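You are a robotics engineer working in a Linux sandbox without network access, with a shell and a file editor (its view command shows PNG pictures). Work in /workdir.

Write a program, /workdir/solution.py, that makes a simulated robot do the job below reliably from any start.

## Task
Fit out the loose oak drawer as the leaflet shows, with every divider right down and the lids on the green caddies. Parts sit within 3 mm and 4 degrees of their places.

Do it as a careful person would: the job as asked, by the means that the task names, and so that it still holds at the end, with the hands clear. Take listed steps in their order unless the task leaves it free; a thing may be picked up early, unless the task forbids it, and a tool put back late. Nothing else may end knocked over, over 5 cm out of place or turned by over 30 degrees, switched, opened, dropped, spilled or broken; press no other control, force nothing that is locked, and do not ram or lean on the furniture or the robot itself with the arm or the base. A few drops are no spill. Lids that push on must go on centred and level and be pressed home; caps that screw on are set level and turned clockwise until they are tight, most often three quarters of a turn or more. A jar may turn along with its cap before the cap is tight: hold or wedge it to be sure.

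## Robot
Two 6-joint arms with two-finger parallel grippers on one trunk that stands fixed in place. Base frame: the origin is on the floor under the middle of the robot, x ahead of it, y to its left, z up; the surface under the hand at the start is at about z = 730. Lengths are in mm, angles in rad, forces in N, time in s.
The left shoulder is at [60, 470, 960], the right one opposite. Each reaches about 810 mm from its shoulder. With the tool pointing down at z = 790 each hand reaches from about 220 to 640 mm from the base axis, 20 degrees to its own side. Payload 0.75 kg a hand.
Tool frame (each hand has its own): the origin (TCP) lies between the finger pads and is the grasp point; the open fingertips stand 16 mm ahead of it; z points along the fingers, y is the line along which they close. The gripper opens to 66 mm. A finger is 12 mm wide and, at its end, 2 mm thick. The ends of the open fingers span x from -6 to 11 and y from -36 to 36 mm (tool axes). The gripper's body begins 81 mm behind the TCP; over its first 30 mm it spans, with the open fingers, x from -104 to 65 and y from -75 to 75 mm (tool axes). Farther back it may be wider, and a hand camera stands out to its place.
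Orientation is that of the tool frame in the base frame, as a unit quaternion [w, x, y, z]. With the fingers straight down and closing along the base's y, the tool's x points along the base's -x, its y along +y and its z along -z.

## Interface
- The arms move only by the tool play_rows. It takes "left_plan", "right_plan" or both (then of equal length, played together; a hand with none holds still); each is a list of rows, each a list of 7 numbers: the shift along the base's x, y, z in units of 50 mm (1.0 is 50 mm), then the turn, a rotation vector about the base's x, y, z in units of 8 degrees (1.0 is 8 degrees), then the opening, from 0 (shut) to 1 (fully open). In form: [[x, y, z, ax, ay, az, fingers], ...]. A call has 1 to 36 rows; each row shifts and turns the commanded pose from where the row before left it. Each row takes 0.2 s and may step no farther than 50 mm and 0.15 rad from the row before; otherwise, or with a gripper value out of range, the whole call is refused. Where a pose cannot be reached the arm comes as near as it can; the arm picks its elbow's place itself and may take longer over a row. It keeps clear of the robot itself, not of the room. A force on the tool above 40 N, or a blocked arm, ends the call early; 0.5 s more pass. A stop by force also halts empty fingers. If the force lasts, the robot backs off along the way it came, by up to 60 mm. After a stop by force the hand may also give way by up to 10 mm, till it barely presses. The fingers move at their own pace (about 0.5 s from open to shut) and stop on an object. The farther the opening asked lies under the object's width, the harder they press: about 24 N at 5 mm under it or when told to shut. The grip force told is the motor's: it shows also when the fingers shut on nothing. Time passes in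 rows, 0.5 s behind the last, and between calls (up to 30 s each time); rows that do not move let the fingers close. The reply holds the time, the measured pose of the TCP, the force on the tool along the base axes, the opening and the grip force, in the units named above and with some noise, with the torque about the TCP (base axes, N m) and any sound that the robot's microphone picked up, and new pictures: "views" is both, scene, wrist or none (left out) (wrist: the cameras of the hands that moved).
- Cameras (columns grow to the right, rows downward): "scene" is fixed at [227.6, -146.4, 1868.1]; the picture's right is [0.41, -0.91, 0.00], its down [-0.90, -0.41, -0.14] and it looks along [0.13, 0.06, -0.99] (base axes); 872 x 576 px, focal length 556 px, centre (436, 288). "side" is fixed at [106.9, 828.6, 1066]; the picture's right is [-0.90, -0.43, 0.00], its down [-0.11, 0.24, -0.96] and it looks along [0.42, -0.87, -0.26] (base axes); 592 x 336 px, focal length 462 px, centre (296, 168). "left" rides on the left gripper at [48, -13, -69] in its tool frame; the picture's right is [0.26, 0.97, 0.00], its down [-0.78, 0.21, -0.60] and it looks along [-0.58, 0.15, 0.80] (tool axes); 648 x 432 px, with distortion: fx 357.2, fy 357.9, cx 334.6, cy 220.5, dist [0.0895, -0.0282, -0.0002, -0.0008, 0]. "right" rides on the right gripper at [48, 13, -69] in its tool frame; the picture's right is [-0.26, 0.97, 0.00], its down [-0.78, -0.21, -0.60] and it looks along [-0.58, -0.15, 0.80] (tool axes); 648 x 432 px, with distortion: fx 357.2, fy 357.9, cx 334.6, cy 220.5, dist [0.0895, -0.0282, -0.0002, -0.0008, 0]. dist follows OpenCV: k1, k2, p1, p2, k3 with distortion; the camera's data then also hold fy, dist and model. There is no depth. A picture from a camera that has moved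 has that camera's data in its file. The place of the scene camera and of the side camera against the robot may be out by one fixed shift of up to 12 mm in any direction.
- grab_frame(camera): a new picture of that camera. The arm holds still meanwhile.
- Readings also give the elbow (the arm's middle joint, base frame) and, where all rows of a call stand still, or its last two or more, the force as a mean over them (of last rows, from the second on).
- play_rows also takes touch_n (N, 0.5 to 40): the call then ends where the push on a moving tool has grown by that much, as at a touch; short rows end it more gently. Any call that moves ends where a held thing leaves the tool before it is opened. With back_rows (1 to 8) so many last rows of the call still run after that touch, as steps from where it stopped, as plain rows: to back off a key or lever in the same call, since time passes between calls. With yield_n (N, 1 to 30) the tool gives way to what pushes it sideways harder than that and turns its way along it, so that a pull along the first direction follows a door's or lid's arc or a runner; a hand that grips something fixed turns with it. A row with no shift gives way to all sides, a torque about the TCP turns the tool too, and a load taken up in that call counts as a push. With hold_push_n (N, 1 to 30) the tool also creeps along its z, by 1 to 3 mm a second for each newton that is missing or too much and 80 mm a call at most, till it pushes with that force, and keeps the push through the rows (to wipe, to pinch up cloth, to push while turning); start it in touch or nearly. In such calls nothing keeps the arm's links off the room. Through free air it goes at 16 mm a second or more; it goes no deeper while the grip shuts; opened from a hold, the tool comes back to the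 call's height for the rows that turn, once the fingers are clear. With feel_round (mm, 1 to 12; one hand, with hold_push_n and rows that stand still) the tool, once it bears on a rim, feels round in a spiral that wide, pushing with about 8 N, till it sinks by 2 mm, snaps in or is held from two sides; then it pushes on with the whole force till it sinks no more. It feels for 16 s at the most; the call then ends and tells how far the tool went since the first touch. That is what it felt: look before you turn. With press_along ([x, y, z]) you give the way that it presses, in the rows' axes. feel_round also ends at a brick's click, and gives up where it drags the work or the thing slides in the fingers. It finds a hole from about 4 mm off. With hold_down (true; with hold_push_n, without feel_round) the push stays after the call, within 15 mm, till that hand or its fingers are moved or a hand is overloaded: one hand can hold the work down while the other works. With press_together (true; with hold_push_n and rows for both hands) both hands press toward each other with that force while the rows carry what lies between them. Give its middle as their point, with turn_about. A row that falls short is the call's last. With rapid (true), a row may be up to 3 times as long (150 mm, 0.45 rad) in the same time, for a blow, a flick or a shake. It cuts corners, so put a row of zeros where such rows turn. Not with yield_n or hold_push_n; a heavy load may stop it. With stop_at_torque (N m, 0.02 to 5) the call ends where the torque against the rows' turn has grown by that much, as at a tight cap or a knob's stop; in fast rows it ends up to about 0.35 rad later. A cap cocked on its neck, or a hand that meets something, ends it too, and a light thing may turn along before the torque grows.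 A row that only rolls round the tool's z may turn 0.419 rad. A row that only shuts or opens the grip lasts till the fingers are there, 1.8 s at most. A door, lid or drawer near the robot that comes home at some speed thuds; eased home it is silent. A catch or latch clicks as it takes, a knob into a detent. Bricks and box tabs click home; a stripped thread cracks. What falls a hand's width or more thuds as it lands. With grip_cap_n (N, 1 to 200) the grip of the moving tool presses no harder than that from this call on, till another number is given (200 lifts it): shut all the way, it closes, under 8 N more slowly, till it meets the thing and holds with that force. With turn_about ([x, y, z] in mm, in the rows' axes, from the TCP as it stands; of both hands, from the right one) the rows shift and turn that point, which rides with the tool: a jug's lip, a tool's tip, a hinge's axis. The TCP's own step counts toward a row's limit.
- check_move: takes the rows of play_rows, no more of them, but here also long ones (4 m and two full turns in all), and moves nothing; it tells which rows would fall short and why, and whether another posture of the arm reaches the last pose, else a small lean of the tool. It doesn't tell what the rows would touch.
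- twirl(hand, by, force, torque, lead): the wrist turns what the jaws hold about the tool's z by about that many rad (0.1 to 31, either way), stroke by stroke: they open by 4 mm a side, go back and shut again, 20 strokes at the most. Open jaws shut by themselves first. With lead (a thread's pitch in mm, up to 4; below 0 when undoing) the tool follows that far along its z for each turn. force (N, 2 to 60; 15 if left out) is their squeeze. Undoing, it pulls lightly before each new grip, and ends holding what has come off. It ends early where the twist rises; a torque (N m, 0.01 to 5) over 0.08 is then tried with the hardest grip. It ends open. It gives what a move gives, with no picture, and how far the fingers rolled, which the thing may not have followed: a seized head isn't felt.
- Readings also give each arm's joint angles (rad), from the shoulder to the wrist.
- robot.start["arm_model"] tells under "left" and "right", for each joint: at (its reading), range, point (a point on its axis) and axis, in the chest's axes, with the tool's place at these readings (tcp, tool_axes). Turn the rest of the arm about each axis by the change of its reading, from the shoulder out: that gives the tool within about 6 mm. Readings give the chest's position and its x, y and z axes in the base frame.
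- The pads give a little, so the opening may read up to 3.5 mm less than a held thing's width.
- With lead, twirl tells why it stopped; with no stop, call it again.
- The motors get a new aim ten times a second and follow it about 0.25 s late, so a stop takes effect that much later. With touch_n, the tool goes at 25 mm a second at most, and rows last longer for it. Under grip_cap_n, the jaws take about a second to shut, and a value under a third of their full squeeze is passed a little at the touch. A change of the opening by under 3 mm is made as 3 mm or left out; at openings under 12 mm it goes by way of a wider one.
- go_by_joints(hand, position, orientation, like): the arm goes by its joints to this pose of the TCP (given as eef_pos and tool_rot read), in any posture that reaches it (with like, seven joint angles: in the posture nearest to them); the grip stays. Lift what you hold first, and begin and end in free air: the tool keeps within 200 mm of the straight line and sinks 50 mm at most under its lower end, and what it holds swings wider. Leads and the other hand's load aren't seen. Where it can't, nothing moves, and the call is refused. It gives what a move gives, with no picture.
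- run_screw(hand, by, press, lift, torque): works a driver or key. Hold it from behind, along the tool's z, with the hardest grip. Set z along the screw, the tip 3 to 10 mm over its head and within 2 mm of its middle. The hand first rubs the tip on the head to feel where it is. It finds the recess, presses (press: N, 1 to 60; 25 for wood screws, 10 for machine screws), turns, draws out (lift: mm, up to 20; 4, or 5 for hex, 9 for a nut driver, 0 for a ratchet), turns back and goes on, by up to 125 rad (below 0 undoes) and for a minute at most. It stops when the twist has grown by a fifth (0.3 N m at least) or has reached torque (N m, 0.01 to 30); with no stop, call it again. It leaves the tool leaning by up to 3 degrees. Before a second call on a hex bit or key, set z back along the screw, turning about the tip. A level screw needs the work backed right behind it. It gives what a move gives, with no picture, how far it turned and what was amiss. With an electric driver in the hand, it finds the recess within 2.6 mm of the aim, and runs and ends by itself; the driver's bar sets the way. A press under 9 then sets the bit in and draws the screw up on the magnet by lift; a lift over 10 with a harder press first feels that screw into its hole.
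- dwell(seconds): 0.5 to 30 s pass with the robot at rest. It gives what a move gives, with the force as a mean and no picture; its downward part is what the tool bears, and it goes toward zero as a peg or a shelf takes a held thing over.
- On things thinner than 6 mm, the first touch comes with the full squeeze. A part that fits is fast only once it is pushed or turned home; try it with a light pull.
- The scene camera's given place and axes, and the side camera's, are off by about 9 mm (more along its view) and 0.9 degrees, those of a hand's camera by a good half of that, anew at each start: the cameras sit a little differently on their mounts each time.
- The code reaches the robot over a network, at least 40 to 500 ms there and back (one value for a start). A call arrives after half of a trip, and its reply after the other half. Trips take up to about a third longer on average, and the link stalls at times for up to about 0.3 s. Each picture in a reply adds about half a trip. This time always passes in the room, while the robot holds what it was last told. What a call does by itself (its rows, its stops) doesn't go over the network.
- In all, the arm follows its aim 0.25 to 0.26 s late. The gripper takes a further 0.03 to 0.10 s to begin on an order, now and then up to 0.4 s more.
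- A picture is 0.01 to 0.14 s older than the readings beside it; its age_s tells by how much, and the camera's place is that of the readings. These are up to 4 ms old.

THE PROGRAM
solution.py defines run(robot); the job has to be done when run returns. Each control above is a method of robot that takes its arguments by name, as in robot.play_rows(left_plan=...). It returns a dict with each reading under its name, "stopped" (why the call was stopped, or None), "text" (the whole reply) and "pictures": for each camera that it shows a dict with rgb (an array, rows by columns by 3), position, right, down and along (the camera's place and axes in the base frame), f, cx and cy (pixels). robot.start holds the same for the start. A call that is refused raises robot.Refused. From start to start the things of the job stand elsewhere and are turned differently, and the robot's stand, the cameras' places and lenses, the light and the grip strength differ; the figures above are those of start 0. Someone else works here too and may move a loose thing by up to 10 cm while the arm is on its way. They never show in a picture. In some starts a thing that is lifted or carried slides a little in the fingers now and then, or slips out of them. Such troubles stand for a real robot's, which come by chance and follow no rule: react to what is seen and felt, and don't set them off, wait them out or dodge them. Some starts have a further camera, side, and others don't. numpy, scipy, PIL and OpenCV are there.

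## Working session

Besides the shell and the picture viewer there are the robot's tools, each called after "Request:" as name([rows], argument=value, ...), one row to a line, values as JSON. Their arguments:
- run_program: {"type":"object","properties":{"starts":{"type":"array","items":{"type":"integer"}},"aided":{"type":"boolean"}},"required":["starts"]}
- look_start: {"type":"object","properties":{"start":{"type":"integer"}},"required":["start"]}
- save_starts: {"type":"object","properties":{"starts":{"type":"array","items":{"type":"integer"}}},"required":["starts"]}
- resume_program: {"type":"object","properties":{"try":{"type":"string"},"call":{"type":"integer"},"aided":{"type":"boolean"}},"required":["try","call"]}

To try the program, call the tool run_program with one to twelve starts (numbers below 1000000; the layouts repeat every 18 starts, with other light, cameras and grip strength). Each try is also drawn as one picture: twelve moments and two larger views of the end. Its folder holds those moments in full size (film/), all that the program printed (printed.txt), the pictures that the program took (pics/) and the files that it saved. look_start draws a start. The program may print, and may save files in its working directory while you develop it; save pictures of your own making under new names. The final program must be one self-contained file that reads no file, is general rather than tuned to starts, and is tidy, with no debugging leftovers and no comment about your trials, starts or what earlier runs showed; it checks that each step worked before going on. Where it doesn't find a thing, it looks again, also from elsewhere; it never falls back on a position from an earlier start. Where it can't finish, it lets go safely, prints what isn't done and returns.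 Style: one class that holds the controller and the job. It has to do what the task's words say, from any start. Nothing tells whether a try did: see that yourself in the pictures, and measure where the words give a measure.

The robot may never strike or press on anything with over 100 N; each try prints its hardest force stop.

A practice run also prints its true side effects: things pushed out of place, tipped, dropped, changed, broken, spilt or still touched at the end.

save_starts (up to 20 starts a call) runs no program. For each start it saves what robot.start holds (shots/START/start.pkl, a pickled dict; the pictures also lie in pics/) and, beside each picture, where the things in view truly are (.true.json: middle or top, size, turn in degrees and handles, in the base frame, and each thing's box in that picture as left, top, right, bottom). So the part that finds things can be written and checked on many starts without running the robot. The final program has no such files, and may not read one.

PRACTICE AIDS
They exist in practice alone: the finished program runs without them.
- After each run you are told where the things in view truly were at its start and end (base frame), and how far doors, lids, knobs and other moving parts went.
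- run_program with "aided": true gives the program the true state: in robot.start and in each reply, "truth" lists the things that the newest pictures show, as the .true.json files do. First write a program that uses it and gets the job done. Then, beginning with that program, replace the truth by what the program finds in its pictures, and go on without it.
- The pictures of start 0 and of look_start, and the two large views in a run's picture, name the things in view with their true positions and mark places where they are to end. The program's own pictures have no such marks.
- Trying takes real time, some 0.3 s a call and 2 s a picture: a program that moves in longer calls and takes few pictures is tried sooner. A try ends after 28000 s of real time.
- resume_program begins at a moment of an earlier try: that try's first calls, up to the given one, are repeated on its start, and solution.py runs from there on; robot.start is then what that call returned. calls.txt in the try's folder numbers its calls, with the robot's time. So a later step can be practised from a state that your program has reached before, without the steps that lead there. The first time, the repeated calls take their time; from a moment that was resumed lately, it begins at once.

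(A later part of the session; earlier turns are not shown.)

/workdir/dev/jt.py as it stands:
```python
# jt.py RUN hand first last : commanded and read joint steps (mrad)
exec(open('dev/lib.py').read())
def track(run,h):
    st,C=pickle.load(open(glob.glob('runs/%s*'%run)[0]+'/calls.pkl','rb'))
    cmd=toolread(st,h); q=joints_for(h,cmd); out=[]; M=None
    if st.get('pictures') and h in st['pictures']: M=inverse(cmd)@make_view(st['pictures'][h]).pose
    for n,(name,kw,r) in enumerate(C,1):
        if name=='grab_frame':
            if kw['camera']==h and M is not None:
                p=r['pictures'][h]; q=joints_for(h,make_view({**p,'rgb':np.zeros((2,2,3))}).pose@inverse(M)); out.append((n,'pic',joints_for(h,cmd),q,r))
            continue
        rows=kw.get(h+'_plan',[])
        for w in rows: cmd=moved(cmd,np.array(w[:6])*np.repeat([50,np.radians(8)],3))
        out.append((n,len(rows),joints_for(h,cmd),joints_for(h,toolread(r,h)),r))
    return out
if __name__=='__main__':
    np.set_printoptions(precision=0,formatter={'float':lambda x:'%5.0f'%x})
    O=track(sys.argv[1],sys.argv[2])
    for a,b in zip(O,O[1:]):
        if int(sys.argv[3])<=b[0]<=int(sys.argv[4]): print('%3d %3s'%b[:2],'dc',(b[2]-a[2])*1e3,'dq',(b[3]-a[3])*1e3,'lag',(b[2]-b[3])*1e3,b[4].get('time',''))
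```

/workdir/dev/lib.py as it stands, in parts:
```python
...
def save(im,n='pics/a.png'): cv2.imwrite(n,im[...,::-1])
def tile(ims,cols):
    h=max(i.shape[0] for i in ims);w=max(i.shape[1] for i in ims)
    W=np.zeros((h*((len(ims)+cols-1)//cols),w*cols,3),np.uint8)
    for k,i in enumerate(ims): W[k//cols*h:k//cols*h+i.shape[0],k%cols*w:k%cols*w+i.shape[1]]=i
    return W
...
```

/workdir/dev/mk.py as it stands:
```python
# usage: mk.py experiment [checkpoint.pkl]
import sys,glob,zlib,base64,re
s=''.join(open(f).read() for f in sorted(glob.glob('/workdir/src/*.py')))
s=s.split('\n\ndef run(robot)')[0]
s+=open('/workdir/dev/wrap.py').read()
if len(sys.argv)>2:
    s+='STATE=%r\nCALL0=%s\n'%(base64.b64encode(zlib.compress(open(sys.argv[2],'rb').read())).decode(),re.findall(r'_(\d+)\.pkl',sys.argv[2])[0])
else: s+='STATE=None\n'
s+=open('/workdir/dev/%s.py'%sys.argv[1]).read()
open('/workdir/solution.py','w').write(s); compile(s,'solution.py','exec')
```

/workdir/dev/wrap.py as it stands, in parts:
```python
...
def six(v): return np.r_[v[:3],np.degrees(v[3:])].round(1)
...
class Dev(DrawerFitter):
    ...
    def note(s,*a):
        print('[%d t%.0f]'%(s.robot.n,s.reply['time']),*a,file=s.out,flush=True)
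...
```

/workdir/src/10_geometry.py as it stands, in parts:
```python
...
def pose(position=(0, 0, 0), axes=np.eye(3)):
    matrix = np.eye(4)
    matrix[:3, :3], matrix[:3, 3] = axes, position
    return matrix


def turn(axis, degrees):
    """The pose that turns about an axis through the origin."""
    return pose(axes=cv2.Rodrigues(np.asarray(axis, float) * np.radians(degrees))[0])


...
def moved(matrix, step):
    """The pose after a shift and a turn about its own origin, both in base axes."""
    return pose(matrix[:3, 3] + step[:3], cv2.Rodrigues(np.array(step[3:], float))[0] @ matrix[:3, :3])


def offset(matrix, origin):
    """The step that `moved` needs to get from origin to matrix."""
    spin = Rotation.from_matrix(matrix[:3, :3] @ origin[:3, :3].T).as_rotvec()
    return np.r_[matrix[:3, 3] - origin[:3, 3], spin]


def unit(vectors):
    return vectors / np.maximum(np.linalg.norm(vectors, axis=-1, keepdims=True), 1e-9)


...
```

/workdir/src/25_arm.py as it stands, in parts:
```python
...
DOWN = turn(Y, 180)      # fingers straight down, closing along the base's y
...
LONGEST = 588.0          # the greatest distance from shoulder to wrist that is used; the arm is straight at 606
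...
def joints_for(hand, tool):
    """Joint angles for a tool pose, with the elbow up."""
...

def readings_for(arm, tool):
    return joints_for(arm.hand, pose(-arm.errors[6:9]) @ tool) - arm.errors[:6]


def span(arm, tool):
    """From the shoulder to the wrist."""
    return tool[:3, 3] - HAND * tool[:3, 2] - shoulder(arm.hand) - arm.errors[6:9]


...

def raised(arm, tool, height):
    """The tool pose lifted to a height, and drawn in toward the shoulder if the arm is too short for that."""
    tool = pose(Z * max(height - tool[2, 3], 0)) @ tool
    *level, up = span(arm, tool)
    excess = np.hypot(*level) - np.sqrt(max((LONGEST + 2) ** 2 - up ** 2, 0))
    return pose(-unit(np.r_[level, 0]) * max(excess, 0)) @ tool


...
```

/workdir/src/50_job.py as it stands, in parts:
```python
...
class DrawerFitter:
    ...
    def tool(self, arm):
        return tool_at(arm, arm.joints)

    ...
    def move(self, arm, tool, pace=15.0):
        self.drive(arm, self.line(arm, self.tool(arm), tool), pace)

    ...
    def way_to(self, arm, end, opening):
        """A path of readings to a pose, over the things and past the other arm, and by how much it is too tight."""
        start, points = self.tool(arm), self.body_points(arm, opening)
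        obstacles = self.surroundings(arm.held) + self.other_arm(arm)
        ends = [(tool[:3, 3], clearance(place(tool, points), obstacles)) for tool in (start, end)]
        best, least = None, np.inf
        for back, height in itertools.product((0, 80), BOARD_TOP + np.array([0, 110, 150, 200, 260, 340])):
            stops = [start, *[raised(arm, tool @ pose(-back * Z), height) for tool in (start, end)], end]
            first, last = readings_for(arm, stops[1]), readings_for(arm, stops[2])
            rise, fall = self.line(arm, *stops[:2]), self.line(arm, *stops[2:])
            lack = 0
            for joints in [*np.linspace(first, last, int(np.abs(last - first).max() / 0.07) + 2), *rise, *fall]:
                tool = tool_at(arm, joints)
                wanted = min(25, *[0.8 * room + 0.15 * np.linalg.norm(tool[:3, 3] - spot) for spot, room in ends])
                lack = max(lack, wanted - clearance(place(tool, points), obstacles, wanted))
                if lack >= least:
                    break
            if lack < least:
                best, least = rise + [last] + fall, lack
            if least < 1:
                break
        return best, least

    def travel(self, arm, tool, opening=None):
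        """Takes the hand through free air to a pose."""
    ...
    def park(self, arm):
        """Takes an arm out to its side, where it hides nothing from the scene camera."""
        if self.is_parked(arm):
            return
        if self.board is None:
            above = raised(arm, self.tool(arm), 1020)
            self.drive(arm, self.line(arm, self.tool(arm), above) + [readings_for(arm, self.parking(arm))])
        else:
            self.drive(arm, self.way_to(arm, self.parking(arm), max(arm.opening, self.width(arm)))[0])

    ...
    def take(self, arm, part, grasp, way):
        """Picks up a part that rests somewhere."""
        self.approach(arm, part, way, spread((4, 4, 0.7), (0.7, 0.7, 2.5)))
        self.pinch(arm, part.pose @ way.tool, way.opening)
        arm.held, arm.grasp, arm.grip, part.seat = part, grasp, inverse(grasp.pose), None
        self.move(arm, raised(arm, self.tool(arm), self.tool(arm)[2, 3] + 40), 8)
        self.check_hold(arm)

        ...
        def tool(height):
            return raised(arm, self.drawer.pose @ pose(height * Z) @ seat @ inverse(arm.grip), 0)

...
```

```bash
cd /workdir; python3 - <<'E'
p='src/25_arm.py'; s=open(p).read()
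s=s.replace('''def readings_for(arm, tool):
    return joints_for(arm.hand, pose(-arm.errors[6:9]) @ tool) - arm.errors[:6]
''','''def readings_for(arm, tool):
    """The joint readings that put the tool there, or as near to there as the arm can safely stretch."""
    *level, up = span(arm, tool)
    excess = np.hypot(*level) - np.sqrt(max((LONGEST + 4) ** 2 - up ** 2, 0))
    shift = arm.errors[6:9] + unit(np.r_[level, 0]) * max(excess, 0)
    return joints_for(arm.hand, pose(-shift) @ tool) - arm.errors[:6]
''')
a=s.index("def raised"); b=s.index("\n\n# -----",a)
s=s[:a]+'''def raised(tool, height):
    """The tool pose, lifted if it is under a height."""
    return pose(Z * max(height - tool[2, 3], 0)) @ tool
'''+s[b:]
open(p,'w').write(s)
p='src/50_job.py'; s=open(p).read()
import re
s=s.replace("raised(arm, tool @ pose(-back * Z), height)","raised(tool @ pose(-back * Z), height)").replace("raised(arm, self.tool(arm), 1020)","raised(self.tool(arm), 1020)")
s=s.replace("raised(arm, self.tool(arm), self.tool(arm)[2, 3] + 40)","pose(40 * Z) @ self.tool(arm)")
s=re.sub(r"raised\(arm, (.*?), 0\)",r"\1",s)
open(p,'w').write(s)
E
grep -n "raised" src/*.py
cat > dev/x4.py <<'E'
def main(d):
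    arm=d.arms['left']; rng=np.random.default_rng(0)
    for C in (pose([450,70,900])@turn(Z,-90)@DOWN,):
        d.travel(arm,C); d.note('stretch',np.linalg.norm(span(arm,C)))
        for pace in (15,4,15,4,40,2):
            E=[]
            for k in range(22):
                T=moved(C,np.r_[rng.normal(size=3)*[2,2,4],rng.normal(size=3)*.004])
                d.move(arm,T,pace); E.append(six(offset(d.tool(arm),T)))
            d.note(pace,'rms',np.sqrt(np.mean(np.square(E[2:]),0)).round(2).tolist(),arm.sag*1e3,arm.play*1e3)
E
python3 dev/mk.py x4 runs/012_start2/cp_cal_26.pkl
```

```text
src/25_arm.py:95:def raised(tool, height):
src/50_job.py:133:            stops = [start, *[raised(tool @ pose(-back * Z), height) for tool in (start, end)], end]
src/50_job.py:172:            above = raised(self.tool(arm), 1020)
```

Request:
resume_program(try="012_start2", call=26, aided=true)

```text
start 2: the program ran to its end; ended at 376 s after 133 calls; force stops 0; side effects: none; picture: runs/014_start2/film.png
truly, at the start (base frame, mm): lane divider middle [417.0, 425.0, 759.0], turned 0.0 degrees; one-slot divider middle [417.0, 315.0, 759.0], turned 0.0 degrees; lane divider middle [417.0, 370.0, 759.0], turned 0.0 degrees; long walnut divider middle [417.0, 480.0, 759.0], turned 0.0 degrees; short walnut divider middle [582.0, -159.0, 755.0], turned 60.0 degrees; short walnut divider middle [474.0, -254.0, 755.0], turned -40.0 degrees; painted caddy middle [291.0, -231.0, 768.0], turned -71.0 degrees; walnut caddy middle [305.0, -327.0, 768.0], turned -19.0 degrees; walnut caddy middle [372.0, -214.0, 768.0], turned -159.0 degrees; painted caddy middle [527.0, -419.0, 765.0], turned -123.0 degrees; caddy lid middle [398.0, -366.0, 754.0], turned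 137.0 degrees; caddy lid middle [495.0, -325.0, 754.0], turned -82.0 degrees; loose oak drawer middle [420.0, 76.0, 789.0], turned -180.0 degrees; drawer kit board middle [425.0, 60.0, 741.0], turned -90.0 degrees; electric cross screwdriver middle [679.0, -167.0, 889.0], turned -90.0 degrees
truly, at the end (base frame, mm): lane divider middle [417.0, 425.0, 759.0], turned 0.0 degrees; one-slot divider middle [417.0, 315.0, 759.0], turned 0.0 degrees; lane divider middle [417.0, 370.0, 759.0], turned 0.0 degrees; long walnut divider middle [417.0, 480.0, 759.0], turned 0.0 degrees; short walnut divider middle [582.0, -159.0, 755.0], turned 60.0 degrees; short walnut divider middle [474.0, -254.0, 755.0], turned -40.0 degrees; painted caddy middle [291.0, -231.0, 768.0], turned -71.0 degrees; walnut caddy middle [305.0, -327.0, 768.0], turned -19.0 degrees; walnut caddy middle [372.0, -214.0, 768.0], turned -159.0 degrees; painted caddy middle [527.0, -419.0, 765.0], turned -123.0 degrees; caddy lid middle [398.0, -366.0, 754.0], turned 137.0 degrees; caddy lid middle [495.0, -325.0, 754.0], turned -82.0 degrees; loose oak drawer middle [420.0, 76.0, 789.0], turned -180.0 degrees; drawer kit board middle [425.0, 60.0, 741.0], turned -90.0 degrees; electric cross screwdriver middle [679.0, -167.0, 889.0], turned -90.0 degrees; way bar (green end pushed in: it drives in; red: o middle [674.0, -167.0, 838.0], slid to 5.0 (shut -5.0, open 5.0)
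truly, parts that move: way bar (green end pushed in: it drives in; red: o slides from -5 (shut) to 5 (open) mm: 5 at the start, 5 to 5 on the way, 5 at the end; electric cross screwdriver shaft turns from 0 (shut) to 360 (open) degrees: 0 at the start, 0 to 0 on the way, 0 at the end
```

```bash
cd /workdir; cat runs/014*/out.txt | cut -c1-170
```

```text
[27 t88] stretch 568.6994921511844
[49 t122] 15 rms [1.09, 0.85, 3.05, 0.3, 0.28, 0.2] [  7.9 -16.3  -9.2 -20.6  -2.8  15.5] [ 2.7 25.3 10.5  3.6  6.5  4.5]
[71 t180] 4 rms [1.52, 1.42, 1.02, 0.27, 0.28, 0.25] [  4.9 -12.7 -17.6 -14.8   5.   10.3] [ 2.7 27.2 15.   3.4  9.3  3.7]
[93 t213] 15 rms [1.08, 1.51, 1.99, 0.35, 0.19, 0.19] [  7.  -23.   -1.5 -17.2  -2.    7.3] [ 2.3 28.  16.3  1.6  9.5  1.9]
[115 t264] 4 rms [1.52, 1.02, 2.4, 0.24, 0.3, 0.24] [  3.7 -21.1  -0.6 -14.4  -7.5   6.2] [ 2.7 25.1  8.6  3.3  5.3  4.1]
[137 t296] 40 rms [1.08, 1.06, 1.87, 0.27, 0.24, 0.25] [  3.4 -16.6 -10.3 -15.5  -2.    2.6] [ 2.3 23.5  7.9  3.2  4.4  4.3]
[159 t376] 2 rms [0.99, 0.9, 2.93, 0.33, 0.23, 0.22] [  5.8 -18.3   1.1 -18.5  -9.4  12.3] [ 2.5 21.1  7.   2.2  3.5  2.5]
[159 t376] end, real 206 s, cpu 2 s
```

```bash
cd /workdir; cat > dev/t24.py <<'E'
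import sys; sys.argv=['']; __name__='x'
exec(open('dev/jt.py').read())
O=track('014','left')[1:]
c=np.array([o[2] for o in O])*1e3; q=np.array([o[3] for o in O])*1e3; t=np.array([o[4]['time'] for o in O])
lag=(c-q)[1:]; dq=np.diff(q,axis=0); dc=np.diff(c,axis=0); t=t[1:]; ims=[]
for j in range(6):
    im=np.full((260,520,3),255,np.uint8); lo,hi=lag[:,j].min(),lag[:,j].max()
    for k in range(len(t)):
        col=(200,0,0) if dq[k,j]>2 else (0,0,220) if dq[k,j]<-2 else (170,170,170)
        cv2.circle(im,(int(20+480*k/len(t)),int(240-220*(lag[k,j]-lo)/(hi-lo))),3,col,-1)
    cv2.putText(im,'J%d lag %.0f..%.0f vs call'%(j+1,lo,hi),(20,14),0,.45,(0,0,0)); ims.append(im)
for j in (1,2,4):
    im=np.full((260,520,3),255,np.uint8); lo,hi=lag[:,j].min(),lag[:,j].max(); x=dq[:,j]
    for k in range(len(t)):
        cv2.circle(im,(int(20+480*(x[k]-x.min())/np.ptp(x)),int(240-220*(lag[k,j]-lo)/(hi-lo))),3,(200,0,0) if lag[k,1]>-18 else (0,0,220),-1)
    cv2.putText(im,'J%d lag vs dq %.0f..%.0f'%(j+1,x.min(),x.max()),(20,14),0,.45,(0,0,0)); ims.append(im)
save(tile(ims,3))
np.set_printoptions(precision=2)
for j in range(6):
    m=abs(dq[:,j])>2; oth=[k for k in range(6) if k!=j]
    A=np.c_[np.ones(len(t)),np.sign(dq[:,j])]; r0=lag[m,j]-A[m]@np.linalg.lstsq(A[m],lag[m,j],rcond=None)[0]
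    A=np.c_[A,lag[:,oth],q[1:,j]-q[:,j].mean()]; b=np.linalg.lstsq(A[m],lag[m,j],rcond=None)[0]
    print(j,m.sum(),r0.std().round(1),(lag[m,j]-A[m]@b).std().round(1),b, 'autocorr',np.corrcoef(r0[1:],r0[:-1])[0,1].round(2))
E
python3 dev/t24.py
```

```text
0 96 1.9 1.3 [-1.13  1.9  -0.01 -0.04 -0.28 -0.02  0.13 -0.04] autocorr 0.46
1 119 7.5 5.5 [-25.23  20.96  -0.11  -0.41  -0.12   0.07  -0.22  -0.06] autocorr 0.06
2 128 9.9 3.4 [-4.93  3.76 -0.07 -0.09  0.06 -1.11  0.   -0.03] autocorr 0.17
3 100 2.9 2.5 [-8.88  2.11 -0.47 -0.01  0.02  0.06 -0.07 -0.14] autocorr 0.32
4 124 6.7 3.1 [ 3.01  1.46  0.06 -0.06 -0.61  0.06 -0.08 -0.05] autocorr 0.25
5 111 3.7 2.9 [-2.16  3.3   0.38 -0.03 -0.17 -0.21 -0.16 -0.23] autocorr 0.24
```

View /workdir/pics/a.png

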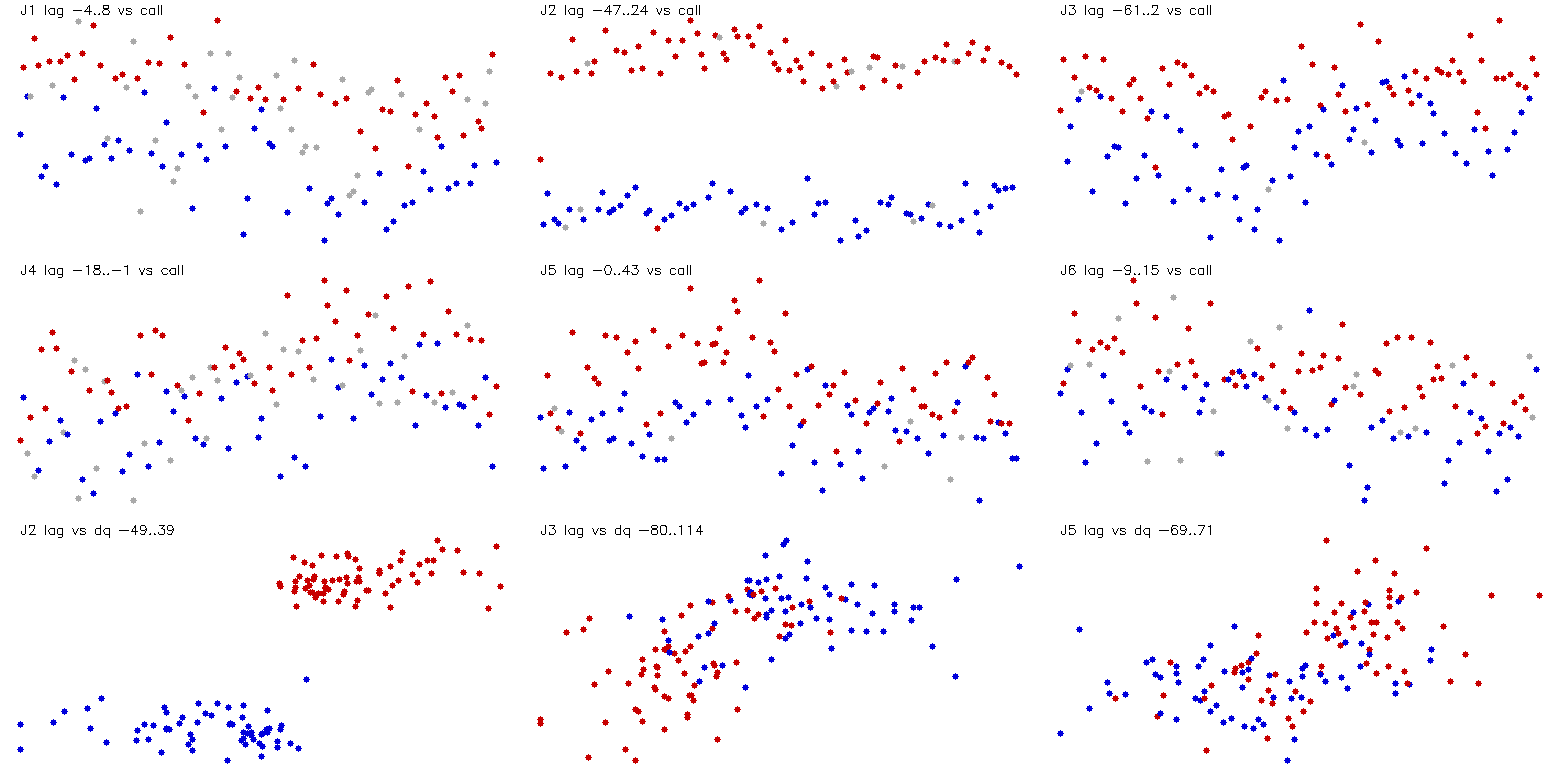

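```bash
cd /workdir && wc -l src/* dev/*.py && cat src/10_geometry.py src/20_shapes.py
```

```text
    64 src/10_geometry.py
   167 src/20_shapes.py
   159 src/25_arm.py
   204 src/30_vision.py
   150 src/35_planning.py
   397 src/50_job.py
    60 dev/base.py
    58 dev/bundle.py
    14 dev/e1.py
    23 dev/e2.py
    13 dev/e3.py
    25 dev/e4.py
    11 dev/e5.py
    18 dev/e6.py
    57 dev/fake.py
    20 dev/jt.py
    48 dev/lib.py
    10 dev/mk.py
    15 dev/mont.py
     9 dev/t1.py
     8 dev/t10.py
    17 dev/t11.py
    13 dev/t12.py
    30 dev/t13.py
     8 dev/t14.py
     9 dev/t15.py
    13 dev/t16.py
    26 dev/t17.py
    14 dev/t18.py
    25 dev/t2.py
    30 dev/t20.py
    15 dev/t21.py
    21 dev/t22.py
    13 dev/t23.py
    23 dev/t24.py
    26 dev/t3.py
    13 dev/t4.py
    16 dev/t5.py
    10 dev/t6.py
    34 dev/t7.py
    11 dev/t8.py
    31 dev/t9.py
     8 dev/v.py
   147 dev/vis0.py
    79 dev/wrap.py
     6 dev/x1.py
    16 dev/x2.py
    24 dev/x3.py
    10 dev/x4.py
  2218 total
import heapq
import itertools
from types import SimpleNamespace as Record

import cv2
import numpy as np
from scipy.linalg import block_diag
from scipy.spatial.transform import Rotation

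# ---------------------------------------------------------------- poses (4 x 4 matrices, mm)

X, Y, Z = np.eye(3)


def pose(position=(0, 0, 0), axes=np.eye(3)):
    matrix = np.eye(4)
    matrix[:3, :3], matrix[:3, 3] = axes, position
    return matrix


def turn(axis, degrees):
    """The pose that turns about an axis through the origin."""
    return pose(axes=cv2.Rodrigues(np.asarray(axis, float) * np.radians(degrees))[0])


def inverse(matrix):
    return pose(-matrix[:3, 3] @ matrix[:3, :3], matrix[:3, :3].T)


def place(matrix, points):
    """Points of a frame in the frame's parent; the matrix may be a stack."""
    return points @ np.swapaxes(matrix[..., :3, :3], -1, -2) + (
        matrix[:3, 3] if matrix.ndim == 2 else matrix[..., None, :3, 3])


def moved(matrix, step):
    """The pose after a shift and a turn about its own origin, both in base axes."""
    return pose(matrix[:3, 3] + step[:3], cv2.Rodrigues(np.array(step[3:], float))[0] @ matrix[:3, :3])


def offset(matrix, origin):
    """The step that `moved` needs to get from origin to matrix."""
    spin = Rotation.from_matrix(matrix[:3, :3] @ origin[:3, :3].T).as_rotvec()
    return np.r_[matrix[:3, 3] - origin[:3, 3], spin]


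def unit(vectors):
    return vectors / np.maximum(np.linalg.norm(vectors, axis=-1, keepdims=True), 1e-9)


def spread(mm, degrees):
    """The covariance of a pose with these standard deviations of its shifts and turns."""
    return np.diag(np.r_[np.broadcast_to(mm, 3), np.radians(np.broadcast_to(degrees, 3))] ** 2)


def carried(covariance, frame, point):
    """A covariance given in a frame's own axes, as it shows at a point in base axes."""
    transfer = np.kron(np.eye(2), frame[:3, :3])
    transfer[:3, 3:] = np.cross(frame[:3, :3].T, point - frame[:3, 3]).T
    return transfer @ covariance @ transfer.T


def block(xs, ys, zs):
    return np.array(list(itertools.product(xs, ys, zs)), float)

# ---------------------------------------------------------------- the things, as unions of boxes

OAK, PLY, WALNUT, PAINT, FELT, BRASS, UNKNOWN = range(7)
TOP_COLOUR = np.array([[215, 172, 132], [222, 195, 155], [118, 82, 74], [160, 190, 190],
                       [78, 98, 88], [215, 175, 70], [128, 128, 128]], float)
SIDE_COLOUR = np.array([[150, 108, 70], [150, 120, 80], [62, 40, 35], [92, 114, 108],
                        [120, 105, 75], [170, 120, 35], [128, 128, 128]], float)

BOARD_TOP = 739.0        # height of the kit board, the plane that all measuring refers to
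BOARD_THICK = 9.0
FLOOR, RIM = 10.0, 55.0  # the drawer's floor and the top of its walls, over its underside
LANES = (-65.0, 0.0, 65.0)
SHORT_ROW, LONG_ROW, CELL_ROW = 30.0, -74.0, -106.5
GROOVE = 4.6             # half the width of grooves and notches


def carve(boxes, cut):
    """What is left of boxes (rows of low and high corner) outside the cut."""
    left = []
    for box in boxes:
        if (np.minimum(box[1], cut[1]) <= np.maximum(box[0], cut[0])).any():
            left.append(box)
            continue
        box = box.copy()
        for axis in (2, 0, 1):
            for side, sticks_out in enumerate((box[0, axis] < cut[0, axis], box[1, axis] > cut[1, axis])):
                if sticks_out:
                    piece = box.copy()
                    piece[1 - side, axis] = box[side, axis] = cut[side, axis]
                    left.append(piece)
    return left


def creases(boxes):
    """The straight edges of a union of boxes, as pairs of end points."""
    ticks = [np.unique(boxes[:, :, axis]) for axis in range(3)]
    full = np.zeros([len(t) + 1 for t in ticks], int)
    for box in boxes:
        full[tuple(slice(*np.searchsorted(ticks[a], box[:, a]) + 1) for a in range(3))] = 1
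    edges = []
    for a, b, c in ((0, 1, 2), (1, 2, 0), (2, 0, 1)):
        cells = full.transpose(a, b, c)
        code = cells[:, :-1, :-1] + 2 * cells[:, 1:, :-1] + 4 * cells[:, :-1, 1:] + 8 * cells[:, 1:, 1:]
        code[np.isin(code, (3, 5, 10, 12, 15))] = 0
        for j, k in zip(*np.nonzero(code.any(0))):
            changes = np.flatnonzero(np.diff(code[:, j, k]))
            for first, last in zip(changes, changes[1:]):
                if code[first + 1, j, k]:
                    edge = np.empty((2, 3))
                    edge[:, a], edge[:, b], edge[:, c] = ticks[a][[first, last]], ticks[b][j], ticks[c][k]
                    edges.append(edge)
    return np.array(edges)


def corners(limits):
    return np.array(limits, float).reshape(3, 2).T


def skin(boxes, pitch):
    """Points on the surfaces of boxes."""
    points = []
    for box in boxes:
        grid = block(*[np.linspace(low, high, int(np.ceil((high - low) / pitch)) + 1) for low, high in box.T])
        points.append(grid[((grid == box[0]) | (grid == box[1])).any(1)])
    return np.concatenate(points)


def make_shape(kind, solids, cuts=(), rounded=(), turns=1):
    """Solids are (material, x0, x1, y0, y1, z0, z1); the rounded ones show no straight edges.
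    The shape looks the same in so many `turns` about its upright axis."""
    boxes, materials = [], []
    for material, *limits in solids:
        pieces = [corners(limits)]
        for cut in cuts:
            pieces = carve(pieces, corners(cut))
        boxes += pieces
        materials += [material] * len(pieces)
    edges = creases(np.array(boxes))
    boxes = np.array(boxes + [corners(limits) for _, *limits in rounded])
    materials = np.array(materials + [solid[0] for solid in rounded])
    return Record(kind=kind, boxes=boxes, materials=materials, edges=edges,
                  bounds=np.array([boxes[:, 0].min(0), boxes[:, 1].max(0)]),
                  solids=np.array([corners(limits) for _, *limits in (*solids, *rounded)]),
                  skin=skin([corners(solids[0][1:])], 3) if kind.endswith("divider") else None,
                  outline=skin([corners(limits) for _, *limits in (*solids, *rounded)], 18),
                  symmetries=[turn(Z, 360 * k / turns) for k in range(turns)])


def divider_shape(kind, material, length, notches, z0, z1, turns=1):
    return make_shape(kind, [(material, -length / 2, length / 2, -4, 4, -16, 16)],
                      [(x - GROOVE, x + GROOVE, -4, 4, z0, z1) for x in notches], turns=turns)


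def caddy_shape(kind, material):
    return make_shape(kind, [(material, -27, 27, -27, 27, -29, 29)], [(-22, 22, -22, 22, -24, 29)], turns=4)


SHAPES = {shape.kind: shape for shape in (
    make_shape("drawer",
               [(PLY, -126, 126, -135, 135, 0, FLOOR), (OAK, -138, 138, -147, -135, 0, RIM),
                (OAK, -138, 138, 135, 147, 0, RIM), (OAK, -138, -126, -135, 135, 0, RIM),
                (OAK, 126, 138, -135, 135, 0, RIM), (PAINT, -147, 147, 147, 165, 0, 100)],
               [(x - GROOVE, x + GROOVE, -140, 140, FLOOR, RIM) for x in LANES]
               + [(-131, 131, y - GROOVE, y + GROOVE, FLOOR, RIM) for y in (SHORT_ROW, LONG_ROW)],
               [(BRASS, -14, 14, 165, 194, 44, 72)]),
    make_shape("board",
               [(FELT, -189, 189, -459, 459, -BOARD_THICK, 0), (PLY, -126, -104, 235, 440, 0, 14),
                (PLY, 89, 111, 235, 440, 0, 14), (PLY, 90, 130, -305, -205, 0, 14)],
               [(-130, 130, y - 5, y + 5, 4, 14) for y in (-285, -225, 255, 310, 365, 420)]),
    divider_shape("lane divider", OAK, 278, (-SHORT_ROW, -LONG_ROW), 0, 16),
    divider_shape("one-slot divider", OAK, 278, (-LONG_ROW,), 0, 16),
    divider_shape("long divider", WALNUT, 260, LANES, -16, 0, turns=2),
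    divider_shape("short divider", WALNUT, 75, (27.5,), -16, 0),
    caddy_shape("green caddy", PAINT),
    caddy_shape("walnut caddy", WALNUT),
    make_shape("lid", [(OAK, -27, 27, -27, 27, 0, 5), (OAK, -21, 21, -21, 21, -8, 0)], (),
               [(BRASS, -7.5, 7.5, -7.5, 7.5, 5, 23)], turns=4))}
TABLE = make_shape("table", [(PLY, -210, 420, -620, 640, -40, -BOARD_THICK)])
BACKDROP = make_shape("leaflet and tool block",
                      [(UNKNOWN, 215, 260, -130, 300, -9, 100), (UNKNOWN, 245, 360, -130, 300, 100, 270),
                       (UNKNOWN, 219, 289, -360, -170, -9, 55), (UNKNOWN, 232, 276, -255, -200, 55, 220),
                       (UNKNOWN, 236, 272, -335, -295, 55, 200)])

# The places of the leaflet, step by step: the kind of part and its pose in the drawer.
ALONG_LANE = turn(Z, -90)
STEPS = [[("one-slot divider", pose([0, 0, FLOOR + 16]) @ ALONG_LANE)]
         + [("lane divider", pose([x, 0, FLOOR + 16]) @ ALONG_LANE) for x in (LANES[2], LANES[0])],
         [("long divider", pose([0, LONG_ROW, FLOOR + 16]))],
         [("short divider", pose([x, SHORT_ROW, FLOOR + 16]) @ turn(Z, 180 * (x > 0))) for x in (92.5, -92.5)],
         [("green caddy", pose([x, CELL_ROW, FLOOR + 29])) for x in (97.5, -97.5)]
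         + [("walnut caddy", pose([x, CELL_ROW, FLOOR + 29])) for x in (32.5, -32.5)],
         [("lid", pose([x, CELL_ROW, FLOOR + 58])) for x in (97.5, -97.5)]]


def make_thing(shape, where):
    return Record(shape=shape, kind=shape.kind, pose=where)


def cast(things, eye, directions):
    """For rays from one point: the distance to the first surface, its material and how far it faces up."""
    count = len(directions)
    reach, material, up = np.full(count, np.inf), np.full(count, UNKNOWN), np.ones(count)
    for thing in things:
        start = place(inverse(thing.pose), eye)
        slopes = 1 / (directions @ thing.pose[:3, :3] + 1e-12)
        planes = (thing.shape.bounds - start)[:, None] * slopes
        near = np.flatnonzero((planes.min(0).max(1) < np.minimum(planes.max(0).min(1), reach))
                              & (planes.max(0).min(1) > 0))
        planes = (thing.shape.boxes - start).transpose(1, 0, 2)[:, None] * slopes[near, None]
        entries = np.minimum(*planes)
        enter, leave = entries.max(2), np.maximum(*planes).min(2)
        enter[(enter >= leave) | (enter < 0)] = np.inf
        box = enter.argmin(1)
        hit = np.flatnonzero(enter.min(1) < reach[near])
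        rays, box = near[hit], box[hit]
        face = entries[hit, box].argmax(1)
        reach[rays], material[rays] = enter[hit, box], thing.shape.materials[box]
        up[rays] = -np.sign(slopes[rays, face]) * thing.pose[2, face]
    return reach, material, up


def shade(material, up):
    """The usual colour of a surface."""
    lit = np.clip((up - 0.2) / 0.6, 0, 1)[..., None]
    return lit * TOP_COLOUR[material] + (1 - lit) * SIDE_COLOUR[material]
```

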